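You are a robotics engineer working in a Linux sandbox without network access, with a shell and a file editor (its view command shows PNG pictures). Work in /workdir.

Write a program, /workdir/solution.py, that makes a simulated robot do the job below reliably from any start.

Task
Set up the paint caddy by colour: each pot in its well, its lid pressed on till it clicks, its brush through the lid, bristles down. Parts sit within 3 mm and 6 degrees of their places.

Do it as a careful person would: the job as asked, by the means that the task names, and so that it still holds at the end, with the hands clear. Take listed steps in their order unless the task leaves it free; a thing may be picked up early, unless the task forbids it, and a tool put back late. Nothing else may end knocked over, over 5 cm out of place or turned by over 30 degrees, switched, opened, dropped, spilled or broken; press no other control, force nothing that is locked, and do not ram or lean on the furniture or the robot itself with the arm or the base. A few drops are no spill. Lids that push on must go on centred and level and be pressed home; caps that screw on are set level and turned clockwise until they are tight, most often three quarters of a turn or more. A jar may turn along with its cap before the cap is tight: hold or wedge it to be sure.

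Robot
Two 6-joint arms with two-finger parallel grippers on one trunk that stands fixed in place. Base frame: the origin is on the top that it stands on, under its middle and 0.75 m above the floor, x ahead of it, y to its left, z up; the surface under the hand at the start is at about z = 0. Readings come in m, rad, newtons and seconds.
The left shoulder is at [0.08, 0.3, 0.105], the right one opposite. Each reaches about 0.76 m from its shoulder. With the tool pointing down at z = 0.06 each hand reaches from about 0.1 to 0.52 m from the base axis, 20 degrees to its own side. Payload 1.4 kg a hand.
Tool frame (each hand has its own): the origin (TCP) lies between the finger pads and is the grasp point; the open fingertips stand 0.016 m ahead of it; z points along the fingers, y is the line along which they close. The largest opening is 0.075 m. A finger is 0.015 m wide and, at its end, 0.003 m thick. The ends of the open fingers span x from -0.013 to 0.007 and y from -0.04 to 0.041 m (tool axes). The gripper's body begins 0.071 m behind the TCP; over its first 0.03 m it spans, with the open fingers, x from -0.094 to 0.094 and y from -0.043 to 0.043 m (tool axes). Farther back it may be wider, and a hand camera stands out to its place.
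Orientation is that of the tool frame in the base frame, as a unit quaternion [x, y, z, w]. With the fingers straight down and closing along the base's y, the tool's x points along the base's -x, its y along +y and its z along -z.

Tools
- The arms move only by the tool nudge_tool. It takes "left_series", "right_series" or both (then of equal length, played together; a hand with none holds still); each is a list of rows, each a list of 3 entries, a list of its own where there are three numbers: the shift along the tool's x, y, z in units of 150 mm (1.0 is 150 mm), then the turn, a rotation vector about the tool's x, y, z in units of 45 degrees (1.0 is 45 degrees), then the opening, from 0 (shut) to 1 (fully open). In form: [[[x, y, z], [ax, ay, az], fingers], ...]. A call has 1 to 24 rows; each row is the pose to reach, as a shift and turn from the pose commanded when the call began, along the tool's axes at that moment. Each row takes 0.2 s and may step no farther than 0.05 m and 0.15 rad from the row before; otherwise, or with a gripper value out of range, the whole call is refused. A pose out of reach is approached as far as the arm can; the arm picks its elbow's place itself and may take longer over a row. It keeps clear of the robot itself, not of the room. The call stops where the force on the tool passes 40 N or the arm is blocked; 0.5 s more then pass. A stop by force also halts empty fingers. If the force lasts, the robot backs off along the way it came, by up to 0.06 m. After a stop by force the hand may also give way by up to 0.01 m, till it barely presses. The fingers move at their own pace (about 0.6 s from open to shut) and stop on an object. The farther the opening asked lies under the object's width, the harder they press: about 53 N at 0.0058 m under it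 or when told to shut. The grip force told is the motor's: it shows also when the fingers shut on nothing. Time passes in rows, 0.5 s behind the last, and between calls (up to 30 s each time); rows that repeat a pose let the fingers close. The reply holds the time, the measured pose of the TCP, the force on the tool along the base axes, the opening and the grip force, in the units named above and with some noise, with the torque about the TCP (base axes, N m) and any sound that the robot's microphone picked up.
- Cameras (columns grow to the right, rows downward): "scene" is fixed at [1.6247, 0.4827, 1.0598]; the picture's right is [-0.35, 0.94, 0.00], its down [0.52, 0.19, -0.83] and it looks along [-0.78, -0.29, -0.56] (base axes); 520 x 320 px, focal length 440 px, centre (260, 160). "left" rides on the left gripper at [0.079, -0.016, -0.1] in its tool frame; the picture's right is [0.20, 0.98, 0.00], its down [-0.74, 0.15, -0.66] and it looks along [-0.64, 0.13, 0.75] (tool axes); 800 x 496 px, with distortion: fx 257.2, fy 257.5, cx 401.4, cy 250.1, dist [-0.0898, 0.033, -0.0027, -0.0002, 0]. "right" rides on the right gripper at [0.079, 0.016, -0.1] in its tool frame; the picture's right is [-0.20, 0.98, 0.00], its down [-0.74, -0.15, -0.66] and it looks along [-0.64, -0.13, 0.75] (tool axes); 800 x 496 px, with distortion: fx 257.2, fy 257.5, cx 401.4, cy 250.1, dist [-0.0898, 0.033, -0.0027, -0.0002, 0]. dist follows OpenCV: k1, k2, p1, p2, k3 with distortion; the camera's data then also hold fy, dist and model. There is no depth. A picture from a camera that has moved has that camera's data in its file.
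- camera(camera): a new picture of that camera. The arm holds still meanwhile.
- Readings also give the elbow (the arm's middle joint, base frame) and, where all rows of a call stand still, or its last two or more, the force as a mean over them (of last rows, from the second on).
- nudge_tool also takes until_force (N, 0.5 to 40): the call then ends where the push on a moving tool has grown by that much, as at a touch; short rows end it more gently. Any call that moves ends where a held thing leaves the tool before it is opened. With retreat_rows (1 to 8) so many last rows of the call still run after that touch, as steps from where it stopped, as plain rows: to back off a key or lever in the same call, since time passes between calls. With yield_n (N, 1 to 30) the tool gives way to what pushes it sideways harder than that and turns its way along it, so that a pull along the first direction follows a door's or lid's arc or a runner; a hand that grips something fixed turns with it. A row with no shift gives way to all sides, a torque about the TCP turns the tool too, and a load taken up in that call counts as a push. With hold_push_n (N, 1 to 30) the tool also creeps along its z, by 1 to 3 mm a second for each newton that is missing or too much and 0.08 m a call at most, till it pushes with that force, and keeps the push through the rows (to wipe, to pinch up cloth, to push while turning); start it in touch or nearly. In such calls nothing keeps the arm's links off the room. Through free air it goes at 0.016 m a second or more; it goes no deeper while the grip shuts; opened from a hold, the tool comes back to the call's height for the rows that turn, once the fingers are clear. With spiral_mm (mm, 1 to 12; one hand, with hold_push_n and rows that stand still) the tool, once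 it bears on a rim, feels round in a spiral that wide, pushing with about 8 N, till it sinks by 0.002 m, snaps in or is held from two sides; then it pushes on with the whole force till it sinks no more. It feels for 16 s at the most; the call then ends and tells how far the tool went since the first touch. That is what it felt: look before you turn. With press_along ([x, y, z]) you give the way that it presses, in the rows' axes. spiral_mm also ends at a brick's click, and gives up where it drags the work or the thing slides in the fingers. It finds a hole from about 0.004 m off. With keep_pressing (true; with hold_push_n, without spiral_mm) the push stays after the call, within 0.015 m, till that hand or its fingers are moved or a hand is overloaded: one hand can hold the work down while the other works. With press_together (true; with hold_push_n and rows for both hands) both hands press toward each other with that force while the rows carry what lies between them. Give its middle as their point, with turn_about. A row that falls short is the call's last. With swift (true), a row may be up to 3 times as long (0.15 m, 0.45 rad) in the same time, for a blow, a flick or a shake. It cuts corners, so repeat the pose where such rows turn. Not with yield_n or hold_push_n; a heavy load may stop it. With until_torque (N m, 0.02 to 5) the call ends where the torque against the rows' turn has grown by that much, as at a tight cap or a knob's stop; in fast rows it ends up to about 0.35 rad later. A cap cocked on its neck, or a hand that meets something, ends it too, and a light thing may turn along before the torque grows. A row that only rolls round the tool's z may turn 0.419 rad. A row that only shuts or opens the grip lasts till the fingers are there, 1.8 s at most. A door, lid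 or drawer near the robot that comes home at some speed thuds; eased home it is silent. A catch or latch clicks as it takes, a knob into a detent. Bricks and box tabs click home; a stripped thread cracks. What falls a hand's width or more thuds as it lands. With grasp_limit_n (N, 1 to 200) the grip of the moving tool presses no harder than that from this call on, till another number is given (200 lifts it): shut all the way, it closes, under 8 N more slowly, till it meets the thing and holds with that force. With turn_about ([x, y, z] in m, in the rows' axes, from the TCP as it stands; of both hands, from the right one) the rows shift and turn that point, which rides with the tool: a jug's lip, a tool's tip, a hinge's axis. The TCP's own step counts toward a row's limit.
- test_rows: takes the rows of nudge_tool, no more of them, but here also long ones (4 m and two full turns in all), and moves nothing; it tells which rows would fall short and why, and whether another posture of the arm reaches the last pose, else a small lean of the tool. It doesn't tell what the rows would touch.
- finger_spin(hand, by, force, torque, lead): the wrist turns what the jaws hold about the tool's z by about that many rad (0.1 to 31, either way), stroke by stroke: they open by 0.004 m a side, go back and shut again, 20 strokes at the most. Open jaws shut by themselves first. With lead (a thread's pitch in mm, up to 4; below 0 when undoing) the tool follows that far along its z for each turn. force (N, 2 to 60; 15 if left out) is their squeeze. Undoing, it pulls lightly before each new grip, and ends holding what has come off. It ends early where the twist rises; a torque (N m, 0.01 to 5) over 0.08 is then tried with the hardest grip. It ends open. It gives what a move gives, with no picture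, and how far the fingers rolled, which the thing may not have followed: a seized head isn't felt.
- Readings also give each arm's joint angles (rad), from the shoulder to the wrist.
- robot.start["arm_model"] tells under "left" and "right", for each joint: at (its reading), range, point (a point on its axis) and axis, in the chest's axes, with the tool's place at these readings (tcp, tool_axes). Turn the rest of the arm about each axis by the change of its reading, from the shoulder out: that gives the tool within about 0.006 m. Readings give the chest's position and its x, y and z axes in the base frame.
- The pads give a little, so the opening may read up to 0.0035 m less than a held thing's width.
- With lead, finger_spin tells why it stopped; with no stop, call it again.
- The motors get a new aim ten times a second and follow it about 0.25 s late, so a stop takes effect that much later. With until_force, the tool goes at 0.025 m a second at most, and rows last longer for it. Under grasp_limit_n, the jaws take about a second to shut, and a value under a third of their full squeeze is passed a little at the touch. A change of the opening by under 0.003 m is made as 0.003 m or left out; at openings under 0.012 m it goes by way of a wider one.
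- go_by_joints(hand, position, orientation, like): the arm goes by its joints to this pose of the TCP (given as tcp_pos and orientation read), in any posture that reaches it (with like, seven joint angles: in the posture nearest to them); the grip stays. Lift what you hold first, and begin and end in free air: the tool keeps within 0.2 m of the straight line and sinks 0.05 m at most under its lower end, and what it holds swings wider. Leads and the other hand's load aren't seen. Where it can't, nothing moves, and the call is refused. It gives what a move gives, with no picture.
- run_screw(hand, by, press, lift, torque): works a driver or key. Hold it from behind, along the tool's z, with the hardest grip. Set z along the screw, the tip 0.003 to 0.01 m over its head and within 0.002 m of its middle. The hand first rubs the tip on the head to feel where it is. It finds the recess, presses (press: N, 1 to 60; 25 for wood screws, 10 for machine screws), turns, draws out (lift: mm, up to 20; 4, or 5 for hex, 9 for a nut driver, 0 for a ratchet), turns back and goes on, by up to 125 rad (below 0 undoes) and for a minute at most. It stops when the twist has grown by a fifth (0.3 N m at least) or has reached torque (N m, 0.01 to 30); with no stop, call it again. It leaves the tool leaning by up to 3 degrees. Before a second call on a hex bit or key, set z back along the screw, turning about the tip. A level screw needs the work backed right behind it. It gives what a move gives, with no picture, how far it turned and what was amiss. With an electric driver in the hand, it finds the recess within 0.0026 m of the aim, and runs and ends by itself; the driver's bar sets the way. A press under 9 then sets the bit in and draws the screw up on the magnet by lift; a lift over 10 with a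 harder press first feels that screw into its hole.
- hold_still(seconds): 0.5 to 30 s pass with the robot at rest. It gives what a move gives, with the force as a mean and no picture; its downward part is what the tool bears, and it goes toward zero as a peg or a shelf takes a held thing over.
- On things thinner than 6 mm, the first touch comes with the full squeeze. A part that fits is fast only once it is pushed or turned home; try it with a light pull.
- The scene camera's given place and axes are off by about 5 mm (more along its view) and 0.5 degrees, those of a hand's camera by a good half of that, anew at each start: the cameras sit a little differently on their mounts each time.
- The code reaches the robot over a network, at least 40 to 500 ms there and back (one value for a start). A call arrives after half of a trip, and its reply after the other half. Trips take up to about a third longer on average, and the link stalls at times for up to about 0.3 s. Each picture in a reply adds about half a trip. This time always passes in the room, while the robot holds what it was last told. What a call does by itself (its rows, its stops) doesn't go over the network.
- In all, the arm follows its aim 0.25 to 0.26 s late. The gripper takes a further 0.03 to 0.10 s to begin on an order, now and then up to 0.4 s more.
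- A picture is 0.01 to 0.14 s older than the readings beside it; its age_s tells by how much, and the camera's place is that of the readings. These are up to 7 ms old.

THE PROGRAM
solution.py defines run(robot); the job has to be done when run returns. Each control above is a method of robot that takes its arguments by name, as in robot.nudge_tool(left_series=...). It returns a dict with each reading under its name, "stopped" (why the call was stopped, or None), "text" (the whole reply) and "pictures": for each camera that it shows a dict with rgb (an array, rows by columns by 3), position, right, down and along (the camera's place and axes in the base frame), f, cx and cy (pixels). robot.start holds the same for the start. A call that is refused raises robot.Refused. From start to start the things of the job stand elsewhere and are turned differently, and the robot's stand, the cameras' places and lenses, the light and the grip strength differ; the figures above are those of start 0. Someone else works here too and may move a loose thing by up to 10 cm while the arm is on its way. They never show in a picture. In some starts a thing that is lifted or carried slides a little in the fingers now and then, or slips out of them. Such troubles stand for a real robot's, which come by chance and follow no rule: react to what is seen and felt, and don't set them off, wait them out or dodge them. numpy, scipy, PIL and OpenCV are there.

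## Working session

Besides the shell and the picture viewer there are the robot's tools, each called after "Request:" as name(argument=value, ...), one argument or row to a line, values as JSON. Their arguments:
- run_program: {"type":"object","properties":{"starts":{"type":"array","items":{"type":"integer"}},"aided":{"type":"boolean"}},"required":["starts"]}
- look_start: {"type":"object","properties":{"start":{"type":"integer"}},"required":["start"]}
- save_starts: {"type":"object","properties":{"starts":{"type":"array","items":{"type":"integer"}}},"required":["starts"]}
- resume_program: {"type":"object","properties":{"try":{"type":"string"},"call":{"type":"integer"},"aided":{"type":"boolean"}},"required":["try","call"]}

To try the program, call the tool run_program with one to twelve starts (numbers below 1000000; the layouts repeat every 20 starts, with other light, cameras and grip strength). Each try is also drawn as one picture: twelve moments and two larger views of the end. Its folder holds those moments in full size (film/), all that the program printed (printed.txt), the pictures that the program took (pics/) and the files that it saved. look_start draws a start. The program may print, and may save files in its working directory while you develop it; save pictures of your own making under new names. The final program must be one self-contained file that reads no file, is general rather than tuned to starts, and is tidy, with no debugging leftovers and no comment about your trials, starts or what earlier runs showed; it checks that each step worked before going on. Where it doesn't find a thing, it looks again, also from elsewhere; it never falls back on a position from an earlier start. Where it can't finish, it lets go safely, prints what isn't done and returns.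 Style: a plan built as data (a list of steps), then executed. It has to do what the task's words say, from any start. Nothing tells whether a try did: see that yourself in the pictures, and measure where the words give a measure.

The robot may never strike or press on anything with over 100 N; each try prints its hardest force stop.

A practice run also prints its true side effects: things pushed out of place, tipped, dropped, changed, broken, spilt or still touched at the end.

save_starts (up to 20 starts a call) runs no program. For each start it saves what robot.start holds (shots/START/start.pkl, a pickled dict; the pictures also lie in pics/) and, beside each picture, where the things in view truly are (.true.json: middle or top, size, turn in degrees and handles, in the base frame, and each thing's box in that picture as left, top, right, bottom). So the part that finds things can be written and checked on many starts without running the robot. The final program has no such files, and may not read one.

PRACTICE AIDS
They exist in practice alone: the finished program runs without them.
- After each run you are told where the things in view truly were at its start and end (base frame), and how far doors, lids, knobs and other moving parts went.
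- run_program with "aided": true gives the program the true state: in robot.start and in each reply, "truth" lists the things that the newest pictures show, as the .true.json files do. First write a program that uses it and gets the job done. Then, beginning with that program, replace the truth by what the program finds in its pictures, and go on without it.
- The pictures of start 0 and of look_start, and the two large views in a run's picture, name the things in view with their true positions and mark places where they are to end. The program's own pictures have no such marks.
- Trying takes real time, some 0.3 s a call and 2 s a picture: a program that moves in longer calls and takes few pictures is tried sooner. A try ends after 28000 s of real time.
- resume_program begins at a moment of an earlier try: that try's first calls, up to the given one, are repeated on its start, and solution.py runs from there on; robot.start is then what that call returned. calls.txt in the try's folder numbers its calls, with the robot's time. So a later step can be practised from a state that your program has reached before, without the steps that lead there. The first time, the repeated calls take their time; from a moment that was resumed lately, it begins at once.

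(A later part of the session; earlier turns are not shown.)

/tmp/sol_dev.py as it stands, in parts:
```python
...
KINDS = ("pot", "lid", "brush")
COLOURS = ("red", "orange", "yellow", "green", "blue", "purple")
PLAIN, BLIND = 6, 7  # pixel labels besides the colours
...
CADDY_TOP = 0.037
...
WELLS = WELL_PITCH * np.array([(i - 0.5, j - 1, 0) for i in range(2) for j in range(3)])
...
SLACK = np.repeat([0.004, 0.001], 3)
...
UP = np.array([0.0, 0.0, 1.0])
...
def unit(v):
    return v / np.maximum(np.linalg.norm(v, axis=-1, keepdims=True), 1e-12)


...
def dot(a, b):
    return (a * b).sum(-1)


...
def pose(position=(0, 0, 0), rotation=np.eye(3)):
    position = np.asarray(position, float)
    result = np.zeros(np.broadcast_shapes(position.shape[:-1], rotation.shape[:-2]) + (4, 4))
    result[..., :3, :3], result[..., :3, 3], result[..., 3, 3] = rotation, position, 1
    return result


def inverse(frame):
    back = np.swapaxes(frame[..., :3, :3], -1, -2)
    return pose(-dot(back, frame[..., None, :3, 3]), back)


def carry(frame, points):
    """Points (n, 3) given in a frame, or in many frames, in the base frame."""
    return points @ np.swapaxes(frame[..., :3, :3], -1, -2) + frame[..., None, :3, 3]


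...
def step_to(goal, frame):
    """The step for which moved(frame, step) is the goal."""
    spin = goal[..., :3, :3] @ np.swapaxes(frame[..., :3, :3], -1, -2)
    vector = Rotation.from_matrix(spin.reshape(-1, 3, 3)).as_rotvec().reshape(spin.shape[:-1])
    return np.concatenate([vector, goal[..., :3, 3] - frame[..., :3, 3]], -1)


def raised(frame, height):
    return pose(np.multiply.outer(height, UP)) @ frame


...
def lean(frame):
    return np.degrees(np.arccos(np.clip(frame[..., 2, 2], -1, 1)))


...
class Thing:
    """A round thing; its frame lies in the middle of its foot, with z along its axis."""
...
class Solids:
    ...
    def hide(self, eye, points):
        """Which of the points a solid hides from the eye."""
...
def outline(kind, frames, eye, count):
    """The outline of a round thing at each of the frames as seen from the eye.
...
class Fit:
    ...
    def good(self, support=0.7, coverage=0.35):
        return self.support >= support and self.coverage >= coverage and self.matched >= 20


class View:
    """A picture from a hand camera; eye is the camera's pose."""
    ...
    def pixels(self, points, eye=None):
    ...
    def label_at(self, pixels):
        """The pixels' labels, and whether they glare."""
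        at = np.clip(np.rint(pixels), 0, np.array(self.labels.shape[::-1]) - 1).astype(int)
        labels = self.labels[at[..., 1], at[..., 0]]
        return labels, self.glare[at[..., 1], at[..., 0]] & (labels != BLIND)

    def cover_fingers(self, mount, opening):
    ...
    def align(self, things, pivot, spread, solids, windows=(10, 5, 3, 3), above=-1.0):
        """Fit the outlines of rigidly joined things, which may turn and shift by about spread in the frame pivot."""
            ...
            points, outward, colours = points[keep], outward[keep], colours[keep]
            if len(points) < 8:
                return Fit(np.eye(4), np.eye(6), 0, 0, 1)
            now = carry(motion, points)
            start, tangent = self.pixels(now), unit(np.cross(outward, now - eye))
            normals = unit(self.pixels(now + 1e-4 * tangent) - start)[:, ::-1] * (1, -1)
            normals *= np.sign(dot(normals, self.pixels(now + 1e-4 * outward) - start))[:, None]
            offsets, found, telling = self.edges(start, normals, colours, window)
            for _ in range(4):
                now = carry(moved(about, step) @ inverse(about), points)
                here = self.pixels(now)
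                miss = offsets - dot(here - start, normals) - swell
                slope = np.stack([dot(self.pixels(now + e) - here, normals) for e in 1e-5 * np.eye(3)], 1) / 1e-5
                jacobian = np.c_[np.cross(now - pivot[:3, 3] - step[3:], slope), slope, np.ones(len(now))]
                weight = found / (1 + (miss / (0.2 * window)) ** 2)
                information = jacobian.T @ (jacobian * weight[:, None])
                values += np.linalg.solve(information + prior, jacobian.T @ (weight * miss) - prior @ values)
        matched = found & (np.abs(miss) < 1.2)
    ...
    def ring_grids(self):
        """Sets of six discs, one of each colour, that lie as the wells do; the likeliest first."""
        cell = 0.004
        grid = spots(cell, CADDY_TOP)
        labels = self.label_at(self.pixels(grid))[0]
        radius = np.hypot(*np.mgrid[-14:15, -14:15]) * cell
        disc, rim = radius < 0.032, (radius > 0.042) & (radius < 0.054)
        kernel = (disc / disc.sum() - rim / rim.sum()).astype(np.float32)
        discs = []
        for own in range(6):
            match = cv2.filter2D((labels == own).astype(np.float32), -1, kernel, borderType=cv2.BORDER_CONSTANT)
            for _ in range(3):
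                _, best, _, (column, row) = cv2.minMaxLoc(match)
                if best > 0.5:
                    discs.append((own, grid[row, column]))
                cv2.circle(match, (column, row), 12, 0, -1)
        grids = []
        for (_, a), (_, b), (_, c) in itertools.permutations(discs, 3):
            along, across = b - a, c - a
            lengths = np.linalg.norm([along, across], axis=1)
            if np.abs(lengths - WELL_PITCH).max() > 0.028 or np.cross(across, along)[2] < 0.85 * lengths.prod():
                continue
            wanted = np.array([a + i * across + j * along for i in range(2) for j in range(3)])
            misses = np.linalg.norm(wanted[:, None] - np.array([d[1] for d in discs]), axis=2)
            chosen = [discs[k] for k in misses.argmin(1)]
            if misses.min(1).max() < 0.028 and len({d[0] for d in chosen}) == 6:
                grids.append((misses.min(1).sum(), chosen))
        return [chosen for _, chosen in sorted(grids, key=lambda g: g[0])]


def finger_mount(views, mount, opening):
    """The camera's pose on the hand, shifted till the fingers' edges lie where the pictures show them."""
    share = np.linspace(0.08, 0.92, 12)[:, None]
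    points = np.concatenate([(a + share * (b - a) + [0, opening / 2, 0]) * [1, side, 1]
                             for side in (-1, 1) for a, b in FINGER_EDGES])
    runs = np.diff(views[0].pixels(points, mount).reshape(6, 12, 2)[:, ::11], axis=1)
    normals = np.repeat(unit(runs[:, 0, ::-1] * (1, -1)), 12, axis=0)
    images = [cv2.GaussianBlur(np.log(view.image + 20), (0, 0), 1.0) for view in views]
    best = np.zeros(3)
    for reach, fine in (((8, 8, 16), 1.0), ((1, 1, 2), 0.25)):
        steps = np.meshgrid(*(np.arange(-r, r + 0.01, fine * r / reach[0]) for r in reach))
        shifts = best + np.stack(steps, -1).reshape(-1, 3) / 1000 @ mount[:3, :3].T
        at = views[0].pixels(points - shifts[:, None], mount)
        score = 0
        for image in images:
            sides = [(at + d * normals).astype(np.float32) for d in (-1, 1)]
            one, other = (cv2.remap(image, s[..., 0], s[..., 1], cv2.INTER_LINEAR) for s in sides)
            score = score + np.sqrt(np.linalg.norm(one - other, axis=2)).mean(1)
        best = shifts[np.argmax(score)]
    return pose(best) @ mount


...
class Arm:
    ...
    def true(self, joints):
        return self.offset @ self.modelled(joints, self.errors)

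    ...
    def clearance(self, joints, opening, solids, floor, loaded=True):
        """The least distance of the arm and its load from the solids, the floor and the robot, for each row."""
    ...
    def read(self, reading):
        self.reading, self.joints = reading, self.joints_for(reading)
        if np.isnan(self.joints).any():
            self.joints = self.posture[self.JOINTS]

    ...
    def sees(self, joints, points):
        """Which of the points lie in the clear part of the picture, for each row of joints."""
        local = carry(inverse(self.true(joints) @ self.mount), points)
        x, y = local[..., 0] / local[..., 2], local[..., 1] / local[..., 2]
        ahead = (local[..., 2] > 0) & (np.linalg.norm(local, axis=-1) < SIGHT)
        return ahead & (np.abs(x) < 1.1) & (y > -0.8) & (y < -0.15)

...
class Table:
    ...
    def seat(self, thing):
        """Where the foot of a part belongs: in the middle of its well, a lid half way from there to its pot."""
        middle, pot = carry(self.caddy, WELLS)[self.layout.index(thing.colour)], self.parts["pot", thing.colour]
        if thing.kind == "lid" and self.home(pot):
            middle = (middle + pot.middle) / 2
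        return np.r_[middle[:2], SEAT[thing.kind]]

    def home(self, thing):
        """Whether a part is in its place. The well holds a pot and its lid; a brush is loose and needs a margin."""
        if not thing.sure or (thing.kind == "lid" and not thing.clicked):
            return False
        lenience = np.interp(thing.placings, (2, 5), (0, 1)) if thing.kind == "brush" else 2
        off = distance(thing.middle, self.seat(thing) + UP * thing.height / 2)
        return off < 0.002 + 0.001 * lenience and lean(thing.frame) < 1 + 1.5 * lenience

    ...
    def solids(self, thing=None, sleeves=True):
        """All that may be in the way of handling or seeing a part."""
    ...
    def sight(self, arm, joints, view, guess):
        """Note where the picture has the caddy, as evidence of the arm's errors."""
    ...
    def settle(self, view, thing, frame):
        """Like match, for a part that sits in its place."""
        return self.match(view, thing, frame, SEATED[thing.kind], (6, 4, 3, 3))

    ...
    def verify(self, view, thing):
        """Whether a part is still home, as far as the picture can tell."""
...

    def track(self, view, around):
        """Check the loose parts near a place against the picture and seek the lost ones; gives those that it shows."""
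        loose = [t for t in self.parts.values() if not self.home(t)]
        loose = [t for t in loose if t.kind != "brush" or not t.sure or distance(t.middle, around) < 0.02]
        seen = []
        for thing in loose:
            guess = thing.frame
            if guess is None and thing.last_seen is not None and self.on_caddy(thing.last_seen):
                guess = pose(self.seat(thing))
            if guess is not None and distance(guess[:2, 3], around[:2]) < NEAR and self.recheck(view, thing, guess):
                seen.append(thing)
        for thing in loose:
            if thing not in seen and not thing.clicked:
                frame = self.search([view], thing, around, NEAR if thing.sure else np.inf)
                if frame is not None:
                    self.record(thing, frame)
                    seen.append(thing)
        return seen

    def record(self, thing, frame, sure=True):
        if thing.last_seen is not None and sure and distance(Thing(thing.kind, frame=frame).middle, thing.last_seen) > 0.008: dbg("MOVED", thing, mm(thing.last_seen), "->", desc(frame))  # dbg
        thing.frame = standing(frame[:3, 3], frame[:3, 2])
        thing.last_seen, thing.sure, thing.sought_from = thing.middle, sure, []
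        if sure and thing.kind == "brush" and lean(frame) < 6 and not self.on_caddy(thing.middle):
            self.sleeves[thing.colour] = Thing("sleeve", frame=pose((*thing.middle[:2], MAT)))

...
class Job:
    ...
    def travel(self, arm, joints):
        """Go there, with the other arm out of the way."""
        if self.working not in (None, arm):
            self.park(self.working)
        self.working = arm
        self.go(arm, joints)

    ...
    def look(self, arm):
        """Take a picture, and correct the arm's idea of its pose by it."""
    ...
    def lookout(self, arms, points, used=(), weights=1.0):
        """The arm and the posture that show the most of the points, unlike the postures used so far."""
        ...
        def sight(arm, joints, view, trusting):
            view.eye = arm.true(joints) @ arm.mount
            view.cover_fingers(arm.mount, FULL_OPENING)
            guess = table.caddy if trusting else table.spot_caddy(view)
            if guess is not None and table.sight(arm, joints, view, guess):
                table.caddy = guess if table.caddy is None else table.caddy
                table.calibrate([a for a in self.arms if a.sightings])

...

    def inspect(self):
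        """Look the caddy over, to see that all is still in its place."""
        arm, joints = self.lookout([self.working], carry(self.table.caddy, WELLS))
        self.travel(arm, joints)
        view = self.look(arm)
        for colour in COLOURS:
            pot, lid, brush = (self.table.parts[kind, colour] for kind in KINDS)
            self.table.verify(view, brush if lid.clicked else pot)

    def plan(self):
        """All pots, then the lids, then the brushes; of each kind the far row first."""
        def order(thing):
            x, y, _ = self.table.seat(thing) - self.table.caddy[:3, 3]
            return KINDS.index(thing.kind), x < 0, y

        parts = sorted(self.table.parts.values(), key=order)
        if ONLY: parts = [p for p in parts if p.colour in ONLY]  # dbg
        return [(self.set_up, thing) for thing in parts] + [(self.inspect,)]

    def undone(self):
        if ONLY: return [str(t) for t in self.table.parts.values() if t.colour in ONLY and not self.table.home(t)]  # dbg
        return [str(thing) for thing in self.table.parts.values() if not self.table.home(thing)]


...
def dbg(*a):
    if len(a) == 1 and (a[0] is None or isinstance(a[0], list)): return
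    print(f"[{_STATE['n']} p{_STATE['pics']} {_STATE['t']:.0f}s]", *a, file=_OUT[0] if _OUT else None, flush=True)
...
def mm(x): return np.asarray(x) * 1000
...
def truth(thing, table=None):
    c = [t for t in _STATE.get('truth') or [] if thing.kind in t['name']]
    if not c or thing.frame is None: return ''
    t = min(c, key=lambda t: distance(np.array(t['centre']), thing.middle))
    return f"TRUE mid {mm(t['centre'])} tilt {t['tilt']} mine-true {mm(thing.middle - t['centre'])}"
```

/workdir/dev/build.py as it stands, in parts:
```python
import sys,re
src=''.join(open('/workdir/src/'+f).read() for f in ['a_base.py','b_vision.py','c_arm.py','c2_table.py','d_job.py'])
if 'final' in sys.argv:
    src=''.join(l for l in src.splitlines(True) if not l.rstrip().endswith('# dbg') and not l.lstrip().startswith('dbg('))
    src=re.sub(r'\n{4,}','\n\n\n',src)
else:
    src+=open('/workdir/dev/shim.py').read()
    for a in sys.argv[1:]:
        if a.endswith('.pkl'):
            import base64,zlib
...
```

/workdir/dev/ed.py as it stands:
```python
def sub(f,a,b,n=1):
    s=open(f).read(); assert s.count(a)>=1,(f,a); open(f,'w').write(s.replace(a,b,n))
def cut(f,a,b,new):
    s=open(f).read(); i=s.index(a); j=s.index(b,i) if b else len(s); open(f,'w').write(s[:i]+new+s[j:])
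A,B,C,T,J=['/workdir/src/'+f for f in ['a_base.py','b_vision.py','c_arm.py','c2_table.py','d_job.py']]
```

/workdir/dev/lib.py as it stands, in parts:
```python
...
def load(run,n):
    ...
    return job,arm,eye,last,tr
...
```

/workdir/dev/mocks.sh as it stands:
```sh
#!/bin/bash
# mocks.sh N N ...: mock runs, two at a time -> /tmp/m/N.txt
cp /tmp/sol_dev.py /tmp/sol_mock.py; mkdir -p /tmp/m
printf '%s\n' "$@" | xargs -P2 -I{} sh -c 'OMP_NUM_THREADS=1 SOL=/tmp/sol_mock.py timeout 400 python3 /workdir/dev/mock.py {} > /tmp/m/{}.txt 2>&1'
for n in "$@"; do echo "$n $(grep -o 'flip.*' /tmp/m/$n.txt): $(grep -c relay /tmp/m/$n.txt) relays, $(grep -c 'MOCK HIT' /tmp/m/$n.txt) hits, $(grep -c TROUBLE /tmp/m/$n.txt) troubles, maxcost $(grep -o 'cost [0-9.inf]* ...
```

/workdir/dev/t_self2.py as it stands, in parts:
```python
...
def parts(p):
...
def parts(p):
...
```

```bash
cd /workdir; cp -r src /tmp/src_021; python3 - <<'E'
exec(open('dev/ed.py').read())
sub(T,'''    def track(self, view, around):''','''    def review(self, view):
        """Check the finished work against a picture, which tells well where a brush stands across the line of sight."""
        rings = view.align(self.rings(self.caddy), self.caddy, 3 * SLACK, self.solids(), (3, 3))
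        view.eye = inverse(rings.motion) @ view.eye
        dbg("review", rings, mm(step_to(rings.motion @ self.caddy, self.caddy)), "eye", mm(view.eye[:3, 3]))
        for colour in COLOURS:
            pot, lid, brush = (self.parts[kind, colour] for kind in KINDS)
            if self.verify(view, brush if lid.clicked else pot) and lid.clicked and rings.good():
                frame, fit = self.settle(view, brush, pose(self.seat(brush)))
                across = unit(np.cross(UP, brush.middle - view.eye[:3, 3]))
                dbg("across", brush, fit, "lean %.1f" % lean(frame), "dir", across[:2].round(2).tolist(), "was", mm(brush.middle - self.seat(brush))[:2], "seen", mm(Thing("brush", frame=frame).middle - self.seat(brush))[:2], truth(brush, self))
                if fit.good(0.85, 0.55) and lean(frame) < 4:
                    miss = dot(Thing("brush", frame=frame).middle - brush.middle, across)
                    self.record(brush, pose(miss * across) @ brush.frame)

    def track(self, view, around):''')
cut(J,'    def inspect(self):','    def plan(self):','''    def inspect(self):
        """Look the caddy over from two sides, to see that all is still in its place."""
        points = carry(raised(self.table.caddy, np.array([0, 0.12])), WELLS).reshape(-1, 3)
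        for arm in sorted(self.arms, key=lambda arm: arm is not self.working):
            self.travel(*self.lookout([arm], points))
            self.table.review(self.look(arm))
        for t in self.table.parts.values(): dbg("final", t, mm(t.middle - self.table.seat(t))[:2], self.table.home(t), truth(t, self.table)) if t.kind == "brush" and t.frame is not None else 0  # dbg

''')
sub(J,'for _ in range(3):\n            if job.undone()','for _ in range(4):\n            if job.undone()')
E
python3 dev/build.py; cp solution.py /tmp/sol_dev.py; cp /tmp/final_021.py solution.py; time bash dev/mocks.sh 10 18 5 3; for n in 10 18 5 3; do grep -E 'review|across|final' /tmp/m/$n.txt | cut -c1-150; done
```

```text
10 : 0 relays, 0 hits, 0 troubles, maxcost 11.1 MOCK END t=657 pics=94 bad: 0 []
18 : 0 relays, 0 hits, 0 troubles, maxcost 10.0 MOCK END t=657 pics=94 bad: 0 []
5 : 0 relays, 0 hits, 0 troubles, maxcost 9.7 MOCK END t=647 pics=92 bad: 0 []
3 : 0 relays, 0 hits, 0 troubles, maxcost inf MOCK END t=642 pics=93 bad: 1 ['blue brush [-258.4 -206.1  -12. ] ax[0. 0.]']
[518 p93 639s] review <173 s1.00 c0.45> [-0.3  1.3 -0.3  0.1  0.  -0.1] eye [212.9 -37.3 257.8]
[518 p93 639s] across red brush <61 s1.00 c0.79> lean 0.3 dir [0.19, 0.98] was [-0.1 -0.1] seen [-0.3 -0.3] 
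[518 p93 639s] across orange brush <63 s1.00 c0.82> lean 0.5 dir [-0.42, 0.91] was [-0.2 -0.1] seen [-0.2 -0.3] 
[518 p93 639s] across yellow brush <66 s1.00 c0.87> lean 0.2 dir [-0.75, 0.66] was [-0.3  0.1] seen [-0.6  0.3] 
[518 p93 639s] across green brush <63 s1.00 c0.82> lean 0.7 dir [0.12, 0.99] was [-0.6 -0.3] seen [-0.4 -0.4] 
[518 p93 639s] across blue brush <67 s1.00 c0.87> lean 1.0 dir [-0.27, 0.96] was [-0.5 -0.4] seen [-0.4 -0.5] 
[518 p93 639s] across purple brush <69 s1.00 c0.90> lean 0.5 dir [-0.56, 0.83] was [-0.7  0.4] seen [-0.8  0.7] 
[522 p94 651s] review <195 s1.00 c0.51> [-0.4  0.5 -0.3  0.1  0.  -0.1] eye [182.1  -1.4 259.6]
[522 p94 651s] across red brush <65 s1.00 c0.84> lean 0.2 dir [0.35, 0.94] was [-0.1 -0.3] seen [-0.2 -0.3] 
[522 p94 651s] across orange brush <65 s1.00 c0.84> lean 0.3 dir [-0.16, 0.99] was [-0.1 -0.2] seen [-0.2 -0.3] 
[522 p94 651s] across yellow brush <67 s1.00 c0.87> lean 0.3 dir [-0.57, 0.82] was [-0.5  0.3] seen [-0.4  0.3] 
[522 p94 651s] across green brush <68 s1.00 c0.89> lean 0.6 dir [0.24, 0.97] was [-0.6 -0.4] seen [-0.4 -0.5] 
[522 p94 651s] across blue brush <61 s1.00 c0.79> lean 1.0 dir [-0.1, 0.99] was [-0.4 -0.5] seen [-0.5 -0.7] 
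[522 p94 651s] across purple brush <68 s1.00 c0.89> lean 0.8 dir [-0.42, 0.91] was [-0.8  0.7] seen [-0.8  0.6] 
[522 p94 651s] final red brush [-0.1 -0.4] True 
[522 p94 651s] final orange brush [-0.1 -0.3] True 
[522 p94 651s] final yellow brush [-0.5  0.3] True 
[522 p94 651s] final green brush [-0.7 -0.5] True 
[522 p94 651s] final blue brush [-0.4 -0.7] True 
[522 p94 651s] final purple brush [-0.8  0.6] True 
[524 p93 642s] review <193 s1.00 c0.50> [ 0.8  0.   0.4 -0.  -0.   0.1] eye [ 58.8 158.3 258.2]
[524 p93 642s] across red brush <67 s1.00 c0.87> lean 0.4 dir [0.61, 0.79] was [-0.2  0.6] seen [-0.   0.4] 
[524 p93 642s] across orange brush <44 s1.00 c0.57> lean 0.0 dir [0.21, 0.98] was [ 0.  -0.1] seen [0.  0.1] 
[524 p93 642s] across yellow brush <63 s1.00 c0.83> lean 0.3 dir [-0.33, 0.94] was [-0.1 -0. ] seen [-0.2 -0.1] 
[524 p93 642s] across green brush <68 s1.00 c0.89> lean 0.2 dir [0.44, 0.9] was [-0.3  0.5] seen [-0.   0.3] 
[524 p93 642s] across blue brush <68 s1.00 c0.89> lean 0.4 dir [0.13, 0.99] was [-0.3  0.2] seen [-0.2  0.2] 
[524 p93 642s] across purple brush <69 s1.00 c0.90> lean 0.8 dir [-0.22, 0.98] was [-0.5  0.1] seen [-0.5  0.3] 
[527 p94 652s] review <139 s1.00 c0.36> [-0.4  0.4 -0.1  0.  -0.1  0. ] eye [215.5 -75.3 259.5]
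[527 p94 652s] across red brush <59 s1.00 c0.77> lean 0.5 dir [-1.0, 0.0] was [-0.2  0.6] seen [-0.4  0.2] 
[527 p94 652s] across orange brush <59 s0.97 c0.79> lean 0.1 dir [-1.0, 0.0] was [0.  0.1] seen [-0.3 -0. ] 
[527 p94 652s] across yellow brush <49 s1.00 c0.64> lean 0.1 dir [-1.0, 0.0] was [-0.1 -0.1] seen [-0.3 -0. ] 
[527 p94 652s] across green brush <63 s1.00 c0.82> lean 0.1 dir [-0.79, 0.62] was [-0.4  0.4] seen [-0.6  0.4] 
[527 p94 652s] across blue brush <47 s1.00 c0.61> lean 0.2 dir [-0.92, 0.4] was [-0.3  0.2] seen [-0.6  0.2] 
[527 p94 652s] across purple brush <69 s1.00 c0.90> lean 0.4 dir [-0.96, 0.29] was [-0.5  0.3] seen [-1.2  0.2] 
[527 p94 652s] final red brush [-0.4  0.6] True 
[527 p94 652s] final orange brush [-0.3  0.1] True 
[527 p94 652s] final yellow brush [-0.3 -0.1] True 
[527 p94 652s] final green brush [-0.5  0.6] True 
[527 p94 652s] final blue brush [-0.5  0.4] True 
[527 p94 652s] final purple brush [-1.1  0.5] True 
[515 p91 632s] review <100 s1.00 c0.26> [ 0.3 -0.2  0.2  0.1  0.  -0. ] eye [ 263.5 -208.6  260.2]
[518 p92 641s] review <192 s0.98 c0.51> [-0.5  1.1 -0.1  0.1  0.  -0.1] eye [181.6   0.1 258.6]
[518 p92 641s] across red brush <70 s1.00 c0.92> lean 0.3 dir [0.85, 0.53] was [-0.2  0.1] seen [-0.7 -0.2] 
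[518 p92 641s] across orange brush <67 s1.00 c0.88> lean 0.3 dir [0.73, 0.68] was [-0.3 -0. ] seen [-0.7 -0.4] 
[518 p92 641s] across yellow brush <65 s1.00 c0.84> lean 0.1 dir [0.47, 0.88] was [ 0.1 -0.2] seen [-0.2 -0.4] 
[518 p92 641s] across green brush <52 s1.00 c0.68> lean 0.5 dir [0.72, 0.69] was [-0.5  0.1] seen [-0.5 -0.2] 
[518 p92 641s] across blue brush <68 s1.00 c0.89> lean 0.2 dir [0.57, 0.82] was [-0.4 -0. ] seen [-0.4 -0.4] 
[518 p92 641s] across purple brush <32 s1.00 c0.42> lean 0.3 dir [0.33, 0.94] was [-0.4 -0.3] seen [-0.3 -0.6] 
[518 p92 641s] final red brush [-0.7 -0.2] True 
[518 p92 641s] final orange brush [-0.7 -0.4] True 
[518 p92 641s] final yellow brush [-0.  -0.5] True 
[518 p92 641s] final green brush [-0.6 -0. ] True 
[518 p92 641s] final blue brush [-0.5 -0.3] True 
[518 p92 641s] final purple brush [-0.4 -0.3] True 
[487 p86 600s] review <193 s1.00 c0.50> [-0.2  1.3 -0.1  0.  -0.   0. ] eye [ 216.6 -225.8  259.8]
[487 p86 600s] across red brush <61 s1.00 c0.79> lean 0.6 dir [-0.27, 0.96] was [-0.3  0.1] seen [-0.4  0.1] 
[487 p86 600s] across orange brush <65 s1.00 c0.84> lean 0.6 dir [-0.69, 0.72] was [-0.3 -0.1] seen [-0.4 -0.1] 
[487 p86 600s] across yellow brush <68 s1.00 c0.89> lean 0.6 dir [-0.85, 0.52] was [-0.2 -0.3] seen [-0.4 -0.2] 
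[487 p86 600s] across green brush <67 s1.00 c0.87> lean 1.1 dir [-0.17, 0.99] was [-0.4 -0.1] seen [-0.6 -0.1] 
[487 p86 600s] across purple brush <60 s1.00 c0.78> lean 0.7 dir [-0.7, 0.71] was [-0.4 -0.5] seen [-0.5 -0. ] 
[490 p87 608s] review <192 s1.00 c0.50> [-0.   0.7 -0.2  0.   0.  -0. ] eye [181.5   0.3 258. ]
[490 p87 608s] across red brush <69 s1.00 c0.90> lean 0.3 dir [0.76, 0.65] was [-0.3  0.1] seen [-0.5 -0.2] 
[490 p87 608s] across orange brush <65 s1.00 c0.84> lean 0.3 dir [0.53, 0.85] was [-0.4 -0.1] seen [-0.6 -0.6] 
[490 p87 608s] across yellow brush <63 s1.00 c0.82> lean 0.4 dir [0.08, 1.0] was [-0.4 -0.2] seen [-0.3 -0.6] 
[490 p87 608s] across green brush <70 s1.00 c0.92> lean 0.8 dir [0.6, 0.8] was [-0.4 -0. ] seen [-0.9 -0.6] 
[490 p87 608s] across purple brush <59 s1.00 c0.78> lean 0.6 dir [0.05, 1.0] was [-0.7 -0.2] seen [-0.3 -0.4] 
[490 p87 608s] final red brush [-0.6 -0.1] True 
[490 p87 608s] final orange brush [-0.6 -0.6] True 
[490 p87 608s] final yellow brush [-0.5 -0.6] True 
[490 p87 608s] final green brush [-0.9 -0.6] True 
[490 p87 608s] final blue brush [-258.3 -206.1] False 
[490 p87 608s] final purple brush [-0.7 -0.4] True 
[492 p88 610s] review <192 s1.00 c0.50> [-0.1  0.7 -0.2  0.   0.  -0. ] eye [181.5   0.3 258. ]
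[492 p88 610s] across red brush <69 s1.00 c0.90> lean 0.3 dir [0.76, 0.65] was [-0.6 -0.1] seen [-0.5 -0.2] 
[492 p88 610s] across orange brush <65 s1.00 c0.84> lean 0.3 dir [0.53, 0.85] was [-0.6 -0.6] seen [-0.6 -0.6] 
[492 p88 610s] across yellow brush <63 s1.00 c0.82> lean 0.4 dir [0.08, 1.0] was [-0.5 -0.6] seen [-0.3 -0.6] 
[492 p88 610s] across green brush <70 s1.00 c0.92> lean 0.8 dir [0.6, 0.8] was [-0.9 -0.6] seen [-0.9 -0.6] 
[492 p88 610s] across purple brush <59 s1.00 c0.78> lean 0.6 dir [0.05, 1.0] was [-0.7 -0.4] seen [-0.3 -0.4] 
[495 p89 618s] review <193 s1.00 c0.50> [-0.2  1.3 -0.1  0.  -0.   0. ] eye [ 216.6 -225.8  259.8]
[495 p89 618s] across red brush <61 s1.00 c0.79> lean 0.6 dir [-0.27, 0.96] was [-0.6 -0.1] seen [-0.4  0.1] 
[495 p89 618s] across orange brush <65 s1.00 c0.84> lean 0.6 dir [-0.69, 0.72] was [-0.6 -0.6] seen [-0.4 -0.1] 
[495 p89 618s] across yellow brush <68 s1.00 c0.89> lean 0.6 dir [-0.85, 0.52] was [-0.5 -0.6] seen [-0.4 -0.2] 
[495 p89 618s] across green brush <67 s1.00 c0.87> lean 1.1 dir [-0.16, 0.99] was [-0.9 -0.6] seen [-0.6 -0. ] 
[495 p89 618s] across purple brush <60 s1.00 c0.78> lean 0.7 dir [-0.7, 0.71] was [-0.7 -0.4] seen [-0.5 -0. ] 
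[495 p89 618s] final red brush [-0.6  0. ] True 
[495 p89 618s] final orange brush [-0.7 -0.5] True 
[495 p89 618s] final yellow brush [-0.6 -0.5] True 
[495 p89 618s] final green brush [-0.9 -0.1] True 
[495 p89 618s] final blue brush [-258.3 -206.1] False 
[495 p89 618s] final purple brush [-0.8 -0.3] True 
[497 p90 620s] review <193 s1.00 c0.50> [-0.2  1.4 -0.1  0.  -0.   0. ] eye [ 216.6 -225.8  259.8]
[497 p90 620s] across red brush <61 s1.00 c0.79> lean 0.6 dir [-0.27, 0.96] was [-0.6  0. ] seen [-0.4  0.1] 
[497 p90 620s] across orange brush <65 s1.00 c0.84> lean 0.6 dir [-0.69, 0.72] was [-0.7 -0.5] seen [-0.4 -0.1] 
[497 p90 620s] across yellow brush <68 s1.00 c0.89> lean 0.6 dir [-0.86, 0.52] was [-0.6 -0.5] seen [-0.4 -0.2] 
[497 p90 620s] across green brush <67 s1.00 c0.87> lean 1.1 dir [-0.17, 0.99] was [-0.9 -0.1] seen [-0.6 -0. ] 
[497 p90 620s] across purple brush <60 s1.00 c0.78> lean 0.7 dir [-0.7, 0.71] was [-0.8 -0.3] seen [-0.5 -0. ] 
[500 p91 629s] review <192 s1.00 c0.50> [-0.1  0.8 -0.3  0.   0.  -0. ] eye [181.5   0.3 258. ]
[500 p91 629s] across red brush <69 s1.00 c0.90> lean 0.3 dir [0.76, 0.65] was [-0.6  0. ] seen [-0.5 -0.2] 
[500 p91 629s] across orange brush <65 s1.00 c0.84> lean 0.3 dir [0.53, 0.85] was [-0.7 -0.5] seen [-0.6 -0.6] 
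[500 p91 629s] across yellow brush <63 s1.00 c0.82> lean 0.4 dir [0.08, 1.0] was [-0.6 -0.5] seen [-0.3 -0.6] 
[500 p91 629s] across green brush <70 s1.00 c0.92> lean 0.8 dir [0.6, 0.8] was [-0.9 -0.1] seen [-0.9 -0.6] 
[500 p91 629s] across purple brush <60 s1.00 c0.79> lean 0.6 dir [0.05, 1.0] was [-0.8 -0.3] seen [-0.3 -0.5] 
[500 p91 629s] final red brush [-0.7 -0. ] True 
[500 p91 629s] final orange brush [-0.8 -0.5] True 
[500 p91 629s] final yellow brush [-0.6 -0.6] True 
[500 p91 629s] final green brush [-1.2 -0.4] True 
[500 p91 629s] final blue brush [-258.3 -206.1] False 
[500 p91 629s] final purple brush [-0.8 -0.4] True 
[502 p92 630s] review <192 s1.00 c0.50> [-0.1  0.8 -0.3  0.   0.  -0. ] eye [181.5   0.3 258. ]
[502 p92 630s] across red brush <69 s1.00 c0.90> lean 0.3 dir [0.76, 0.65] was [-0.7 -0. ] seen [-0.5 -0.2] 
[502 p92 630s] across orange brush <65 s1.00 c0.84> lean 0.3 dir [0.53, 0.85] was [-0.8 -0.5] seen [-0.6 -0.6] 
[502 p92 630s] across yellow brush <63 s1.00 c0.82> lean 0.4 dir [0.08, 1.0] was [-0.6 -0.6] seen [-0.3 -0.6] 
[502 p92 630s] across green brush <70 s1.00 c0.92> lean 0.8 dir [0.6, 0.8] was [-1.2 -0.4] seen [-0.9 -0.6] 
[502 p92 630s] across purple brush <60 s1.00 c0.79> lean 0.6 dir [0.06, 1.0] was [-0.8 -0.4] seen [-0.3 -0.5] 
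[505 p93 639s] review <193 s1.00 c0.50> [-0.2  1.3 -0.1  0.  -0.   0. ] eye [ 216.6 -225.8  259.8]
[505 p93 639s] across red brush <61 s1.00 c0.79> lean 0.6 dir [-0.27, 0.96] was [-0.7 -0. ] seen [-0.4  0.1] 
[505 p93 639s] across orange brush <65 s1.00 c0.84> lean 0.6 dir [-0.69, 0.72] was [-0.8 -0.5] seen [-0.4 -0.1] 
[505 p93 639s] across yellow brush <68 s1.00 c0.89> lean 0.6 dir [-0.86, 0.52] was [-0.6 -0.6] seen [-0.4 -0.2] 
[505 p93 639s] across green brush <67 s1.00 c0.87> lean 1.1 dir [-0.17, 0.99] was [-1.2 -0.4] seen [-0.6 -0. ] 
[505 p93 639s] across purple brush <60 s1.00 c0.78> lean 0.7 dir [-0.7, 0.71] was [-0.8 -0.4] seen [-0.5 -0. ] 
[505 p93 639s] final red brush [-0.7  0. ] True 
[505 p93 639s] final orange brush [-0.8 -0.5] True 
[505 p93 639s] final yellow brush [-0.6 -0.5] True 
[505 p93 639s] final green brush [-1.2 -0.1] True 
[505 p93 639s] final blue brush [-258.3 -206.1] False 
[505 p93 639s] final purple brush [-0.9 -0.4] True 
real	5m20.568s
user	4m53.932s
sys	3m53.014s
```

```bash
cd /workdir; python3 - <<'E'
exec(open('dev/ed.py').read())
cut(J,'    def inspect(self):','        for t in self.table.parts.values(): dbg("final"','''    def inspect(self):
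        """Look the caddy over slantwise from both sides, to see that all is still in its place."""
        points = carry(raised(self.table.caddy, np.array([0, 0.12])), WELLS).reshape(-1, 3)
        for arm in sorted(self.arms, key=lambda arm: arm is not self.working):
            eyes = arm.true(self.lookouts[arm]) @ arm.mount
            slant = unit(points[:, :2] - eyes[:, None, :2, 3]) @ unit(np.array([1, -arm.side]))
            self.travel(*self.lookout([arm], points, weights=slant.clip(0) ** 4))
            self.table.review(self.look(arm))
''')
E
python3 dev/build.py; cp solution.py /tmp/sol_dev.py; cp /tmp/final_021.py solution.py
cat > dev/t_insp.py <<'E'
import pickle,sys,numpy as np
exec(compile(open('/tmp/sol_dev.py').read(),'dev','exec'))
class R: start=pickle.load(open('/workdir/shots/0/start.pkl','rb')); Refused=Exception
job=Job(R); T=job.table; T.layout=list(COLOURS)
for x,y in [(.39,-.175),(.39,-.125),(.39,-.075),(.39,-.025),(.39,.025),(.39,.175),(.26,.125),(.26,-.075),(.26,0),(.26,-.175)]:
    T.caddy=pose((x,y,CADDY_TOP)); out=[]
    for t in T.parts.values(): t.clicked=t.kind=='lid'; T.record(t,pose(T.seat(t)))
    job.travel=lambda arm,j: out.append((arm,j)); job.look=lambda a:0; T.review=lambda v:0; dbg=lambda *a:0
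    job.inspect(); W=carry(T.caddy,WELLS); dirs=[]; s=''
    for arm,j in out:
        eye=arm.true(j)@arm.mount; d=W-eye[:3,3]; dirs.append(np.degrees(np.arctan2(d[:,1],d[:,0])))
        pts=np.concatenate([outline('ring',r.frame[None],eye[:3,3],64)[0][0] for r in T.rings(T.caddy)])
        s+=f' | {arm.name} eye {mm(eye[:3,3]).round()} sees {arm.sees(j,W).sum()} {arm.sees(j,W+.12*UP).sum()} ringfree {1-T.solids().hide(eye[:3,3],pts).mean():.2f} room {mm(arm.clearance(j[None],.075,T.solids(),0)[0]):.0f}'
    print(x,y,(dirs[1]-dirs[0]).round(),s)
E
python3 dev/t_insp.py
```

```text
0.39 -0.175 [109. 110.  98.  81.  83.  77.]  | left eye [182.   1. 258.] sees 6 2 ringfree 0.51 room 61 | right eye [ 232. -401.  260.] sees 6 3 ringfree 0.47 room 59
0.39 -0.125 [62. 71. 62. 47. 51. 46.]  | left eye [182.   1. 258.] sees 6 3 ringfree 0.53 room 49 | right eye [ 170. -243.  260.] sees 6 3 ringfree 0.51 room 56
0.39 -0.075 [ 96. 113. 113.  74.  83.  83.]  | left eye [230. 156. 258.] sees 6 2 ringfree 0.47 room 58 | right eye [ 217. -226.  260.] sees 6 3 ringfree 0.49 room 29
0.39 -0.025 [116. 123. 112.  82.  89.  82.]  | left eye [230. 156. 258.] sees 6 2 ringfree 0.49 room 34 | right eye [ 264. -209.  260.] sees 3 5 ringfree 0.49 room 40
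0.39 0.025 [112. 123. 116.  82.  89.  82.]  | left eye [263. 208. 258.] sees 3 5 ringfree 0.49 room 40 | right eye [ 230. -156.  260.] sees 6 2 ringfree 0.49 room 34
0.39 0.175 [ 98. 110. 109.  77.  83.  81.]  | left eye [232. 401. 258.] sees 6 3 ringfree 0.48 room 59 | right eye [182.  -1. 260.] sees 6 2 ringfree 0.51 room 61
0.26 0.125 [108. 115.  99.  73.  80.  74.]  | left eye [ 75. 277. 258.] sees 6 3 ringfree 0.50 room 35 | right eye [147. -41. 260.] sees 5 3 ringfree 0.51 room 34
0.26 -0.075 [114. 121. 106.  81.  86.  76.]  | left eye [120.  80. 258.] sees 3 5 ringfree 0.47 room 31 | right eye [ 123. -260.  260.] sees 3 5 ringfree 0.49 room 37
0.26 0 [122. 136. 122.  82.  91.  82.]  | left eye [153. 154. 258.] sees 5 3 ringfree 0.51 room 34 | right eye [ 153. -154.  260.] sees 5 4 ringfree 0.51 room 34
0.26 -0.175 [120. 123. 106.  81.  87.  78.]  | left eye [ 95. -21. 258.] sees 6 3 ringfree 0.48 room 21 | right eye [ 154. -357.  260.] sees 5 4 ringfree 0.46 room 24
```

```bash
cd /workdir; cat > dev/t_insp.py <<'E'
import pickle,sys,numpy as np
src=open('/tmp/sol_dev.py').read().replace('np.array([0, 0.12])',sys.argv[1])
exec(compile(src,'dev','exec'))
class R: start=pickle.load(open('/workdir/shots/0/start.pkl','rb')); Refused=Exception
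job=Job(R); T=job.table; T.layout=list(COLOURS)
for x,y in [(.39,-.175),(.39,-.125),(.39,-.075),(.39,-.025),(.39,.025),(.26,.125),(.26,-.075)]:
    T.caddy=pose((x,y,CADDY_TOP)); out=[]
    for t in T.parts.values(): t.clicked=t.kind=='lid'; T.record(t,pose(T.seat(t)))
    job.travel=lambda arm,j: out.append((arm,j)); job.look=lambda a:0; T.review=lambda v:0; dbg=lambda *a:0
    job.inspect(); W=carry(T.caddy,WELLS); dirs=[]; s=''
    for arm,j in out:
        eye=arm.true(j)@arm.mount; d=W-eye[:3,3]; dirs.append(np.degrees(np.arctan2(d[:,1],d[:,0])))
        v=View(R.start['pictures'][arm.name],eye); v.labels[2:-2,2:-2]=PLAIN; v.cover_fingers(arm.mount,.036)
        free=lambda pts,sol:(~sol.hide(eye[:3,3],pts)&(v.label_at(v.pixels(pts))[0]!=BLIND)).mean()
        pts=np.concatenate([outline('ring',r.frame[None],eye[:3,3],64)[0][0] for r in T.rings(T.caddy)])
        cov=[]
        for c in COLOURS:
            b=T.parts['brush',c]; p,_,ok=outline('brush',b.frame[None],eye[:3,3],64); p=p[ok]; cov.append(int(10*free(p[p[:,2]>.081],T.solids(b))))
        s+=f' | {arm.name[0]} ring {free(pts,T.solids()):.2f} brush {cov} top {v.pixels(W+.133*UP)[:,1].min():.0f}'
    print(x,y,(dirs[1]-dirs[0]).round(),s)
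E
for p in 'np.array([0,.12])' 'np.array([.03,.12])' 'np.array([.07])' 'np.array([0,.06,.12])'; do echo $p; python3 dev/t_insp.py "$p"; done
```

```text
np.array([0,.12])
0.39 -0.175 [109. 110.  98.  81.  83.  77.]  | l ring 0.51 brush [9, 8, 8, 6, 9, 5] top 193 | r ring 0.47 brush [8, 8, 9, 5, 8, 9] top 192
0.39 -0.125 [62. 71. 62. 47. 51. 46.]  | l ring 0.53 brush [8, 8, 4, 8, 8, 8] top 198 | r ring 0.51 brush [8, 8, 8, 5, 1, 9] top 221
0.39 -0.075 [ 96. 113. 113.  74.  83.  83.]  | l ring 0.47 brush [9, 8, 8, 9, 8, 7] top 208 | r ring 0.49 brush [8, 8, 8, 8, 8, 8] top 188
0.39 -0.025 [116. 123. 112.  82.  89.  82.]  | l ring 0.49 brush [8, 8, 8, 9, 3, 8] top 197 | r ring 0.30 brush [7, 8, 7, 8, 8, 9] top 137
0.39 0.025 [112. 123. 116.  82.  89.  82.]  | l ring 0.30 brush [7, 8, 7, 9, 8, 8] top 139 | r ring 0.49 brush [8, 8, 8, 8, 3, 9] top 195
0.26 0.125 [108. 115.  99.  73.  80.  74.]  | l ring 0.50 brush [8, 8, 8, 7, 8, 8] top 200 | r ring 0.43 brush [7, 6, 4, 8, 5, 8] top 158
0.26 -0.075 [114. 121. 106.  81.  86.  76.]  | l ring 0.26 brush [2, 8, 7, 9, 8, 8] top 112 | r ring 0.31 brush [7, 8, 8, 8, 8, 9] top 152
np.array([.03,.12])
0.39 -0.175 [109. 110.  98.  81.  83.  77.]  | l ring 0.51 brush [9, 8, 8, 6, 9, 5] top 193 | r ring 0.47 brush [8, 8, 9, 5, 8, 9] top 192
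0.39 -0.125 [111. 121. 107.  78.  85.  77.]  | l ring 0.44 brush [8, 8, 7, 2, 8, 8] top 183 | r ring 0.43 brush [7, 3, 8, 8, 2, 9] top 175
0.39 -0.075 [ 96. 113. 113.  74.  83.  83.]  | l ring 0.47 brush [9, 8, 8, 9, 8, 7] top 208 | r ring 0.49 brush [8, 8, 8, 8, 8, 8] top 188
0.39 -0.025 [109. 115. 100.  82.  82.  70.]  | l ring 0.38 brush [8, 8, 7, 8, 8, 6] top 142 | r ring 0.50 brush [8, 8, 9, 3, 9, 7] top 221
0.39 0.025 [100. 115. 109.  70.  82.  82.]  | l ring 0.50 brush [9, 8, 8, 7, 9, 3] top 222 | r ring 0.38 brush [7, 8, 8, 6, 8, 8] top 140
0.26 0.125 [67. 88. 82. 51. 60. 58.]  | l ring 0.50 brush [8, 8, 8, 7, 8, 8] top 200 | r ring 0.50 brush [7, 8, 8, 8, 8, 8] top 179
0.26 -0.075 [103. 115. 107.  75.  83.  79.]  | l ring 0.35 brush [4, 8, 8, 9, 8, 8] top 154 | r ring 0.46 brush [7, 8, 8, 7, 3, 9] top 184
np.array([.07])
0.39 -0.175 [109. 110.  98.  81.  83.  77.]  | l ring 0.51 brush [9, 8, 8, 6, 9, 5] top 193 | r ring 0.47 brush [8, 8, 9, 5, 8, 9] top 192
0.39 -0.125 [111. 105.  86.  83.  80.  70.]  | l ring 0.53 brush [8, 8, 4, 8, 8, 8] top 198 | r ring 0.43 brush [8, 8, 9, 8, 9, 9] top 199
0.39 -0.075 [101. 119. 118.  77.  86.  82.]  | l ring 0.40 brush [8, 8, 7, 9, 8, 8] top 165 | r ring 0.49 brush [8, 8, 8, 8, 8, 8] top 188
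0.39 -0.025 [114. 121. 106.  83.  86.  74.]  | l ring 0.38 brush [8, 8, 7, 8, 8, 6] top 142 | r ring 0.49 brush [8, 8, 9, 7, 8, 9] top 190
0.39 0.025 [105. 115. 108.  78.  84.  80.]  | l ring 0.48 brush [9, 8, 8, 9, 8, 8] top 192 | r ring 0.49 brush [8, 8, 8, 8, 3, 9] top 195
0.26 0.125 [67. 88. 82. 51. 60. 58.]  | l ring 0.50 brush [8, 8, 8, 7, 8, 8] top 200 | r ring 0.50 brush [7, 8, 8, 8, 8, 8] top 179
0.26 -0.075 [103. 115. 107.  75.  83.  79.]  | l ring 0.35 brush [4, 8, 8, 9, 8, 8] top 154 | r ring 0.46 brush [7, 8, 8, 7, 3, 9] top 184
np.array([0,.06,.12])
0.39 -0.175 [109. 110.  98.  81.  83.  77.]  | l ring 0.51 brush [9, 8, 8, 6, 9, 5] top 193 | r ring 0.47 brush [8, 8, 9, 5, 8, 9] top 192
0.39 -0.125 [62. 71. 62. 47. 51. 46.]  | l ring 0.53 brush [8, 8, 4, 8, 8, 8] top 198 | r ring 0.51 brush [8, 8, 8, 5, 1, 9] top 221
0.39 -0.075 [ 96. 113. 113.  74.  83.  83.]  | l ring 0.47 brush [9, 8, 8, 9, 8, 7] top 208 | r ring 0.49 brush [8, 8, 8, 8, 8, 8] top 188
0.39 -0.025 [108. 115. 105.  80.  84.  78.]  | l ring 0.49 brush [8, 8, 8, 9, 3, 8] top 197 | r ring 0.49 brush [8, 8, 9, 7, 8, 9] top 190
0.39 0.025 [105. 115. 108.  78.  84.  80.]  | l ring 0.48 brush [9, 8, 8, 9, 8, 8] top 192 | r ring 0.49 brush [8, 8, 8, 8, 3, 9] top 195
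0.26 0.125 [94. 98. 85. 70. 72. 65.]  | l ring 0.50 brush [8, 8, 8, 7, 8, 8] top 200 | r ring 0.51 brush [8, 8, 9, 8, 9, 7] top 220
0.26 -0.075 [ 93. 100.  88.  66.  72.  66.]  | l ring 0.53 brush [8, 8, 8, 7, 1, 3] top 218 | r ring 0.46 brush [7, 8, 8, 7, 3, 9] top 184
```

```bash
cd /workdir; python3 - <<'E'
exec(open('dev/ed.py').read())
sub(J,"carry(raised(self.table.caddy, np.array([0, 0.12])), WELLS).reshape(-1, 3)","carry(raised(self.table.caddy, 0.07), WELLS)")
sub(T,"and rings.good():","and rings.good(0.7, 0.25):")
E
python3 dev/build.py; cp solution.py /tmp/sol_dev.py; bash dev/mocks.sh 10 18; grep -E 'review|across|final' /tmp/m/10.txt | cut -c1-150
```

```text
10 : 0 relays, 0 hits, 0 troubles, maxcost 11.1 MOCK END t=650 pics=94 bad: 0 []
18 : 0 relays, 0 hits, 0 troubles, maxcost 10.0 MOCK END t=659 pics=94 bad: 0 []
[518 p93 638s] review <183 s0.98 c0.48> [-0.2  0.6  0.2  0.1 -0.  -0.1] eye [217.1 226.6 258. ]
[518 p93 638s] across red brush <70 s1.00 c0.92> lean 0.1 dir [0.91, 0.41] was [-0.1 -0.1] seen [-0.5 -0.2] 
[518 p93 638s] across orange brush <68 s1.00 c0.88> lean 0.1 dir [0.84, 0.54] was [-0.2 -0.1] seen [-0.6 -0.4] 
[518 p93 638s] across yellow brush <65 s1.00 c0.84> lean 0.3 dir [0.66, 0.75] was [-0.3  0.1] seen [-0.3 -0.1] 
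[518 p93 638s] across green brush <70 s1.00 c0.92> lean 0.3 dir [0.8, 0.6] was [-0.6 -0.3] seen [-1.1 -0.6] 
[518 p93 638s] across blue brush <61 s1.00 c0.80> lean 0.7 dir [0.68, 0.73] was [-0.5 -0.4] seen [-1.1 -0.8] 
[518 p93 638s] across purple brush <63 s0.98 c0.81> lean 2.3 dir [0.46, 0.89] was [-0.7  0.4] seen [ 1.  -0.7] 
[521 p94 646s] review <188 s0.99 c0.49> [-0.6  0.8 -0.3  0.  -0.  -0. ] eye [ 230.9 -156.2  259.6]
[521 p94 646s] across red brush <63 s1.00 c0.82> lean 0.3 dir [-0.63, 0.78] was [-0.4 -0.3] seen [-0.1 -0.1] 
[521 p94 646s] across orange brush <67 s1.00 c0.87> lean 0.4 dir [-0.84, 0.54] was [-0.6 -0.4] seen [-0.3 -0. ] 
[521 p94 646s] across yellow brush <69 s1.00 c0.90> lean 0.1 dir [-0.92, 0.39] was [-0.4 -0. ] seen [-0.6  0.2] 
[521 p94 646s] across green brush <66 s1.00 c0.87> lean 0.7 dir [-0.42, 0.91] was [-1.1 -0.6] seen [-0.4  0. ] 
[521 p94 646s] across blue brush <25 s1.00 c0.33> lean 0.5 dir [-0.67, 0.75] was [-1.  -0.9] seen [-0.4  0.1] 
[521 p94 646s] across purple brush <70 s1.00 c0.92> lean 0.2 dir [-0.8, 0.6] was [-0.8  0.2] seen [-0.9  0.7] 
[521 p94 646s] final red brush [-0.4 -0.3] True 
[521 p94 646s] final orange brush [-0.6 -0.4] True 
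[521 p94 646s] final yellow brush [-0.6  0.1] True 
[521 p94 646s] final green brush [-1.2 -0.4] True 
[521 p94 646s] final blue brush [-1.  -0.9] True 
[521 p94 646s] final purple brush [-1.1  0.5] True 
```

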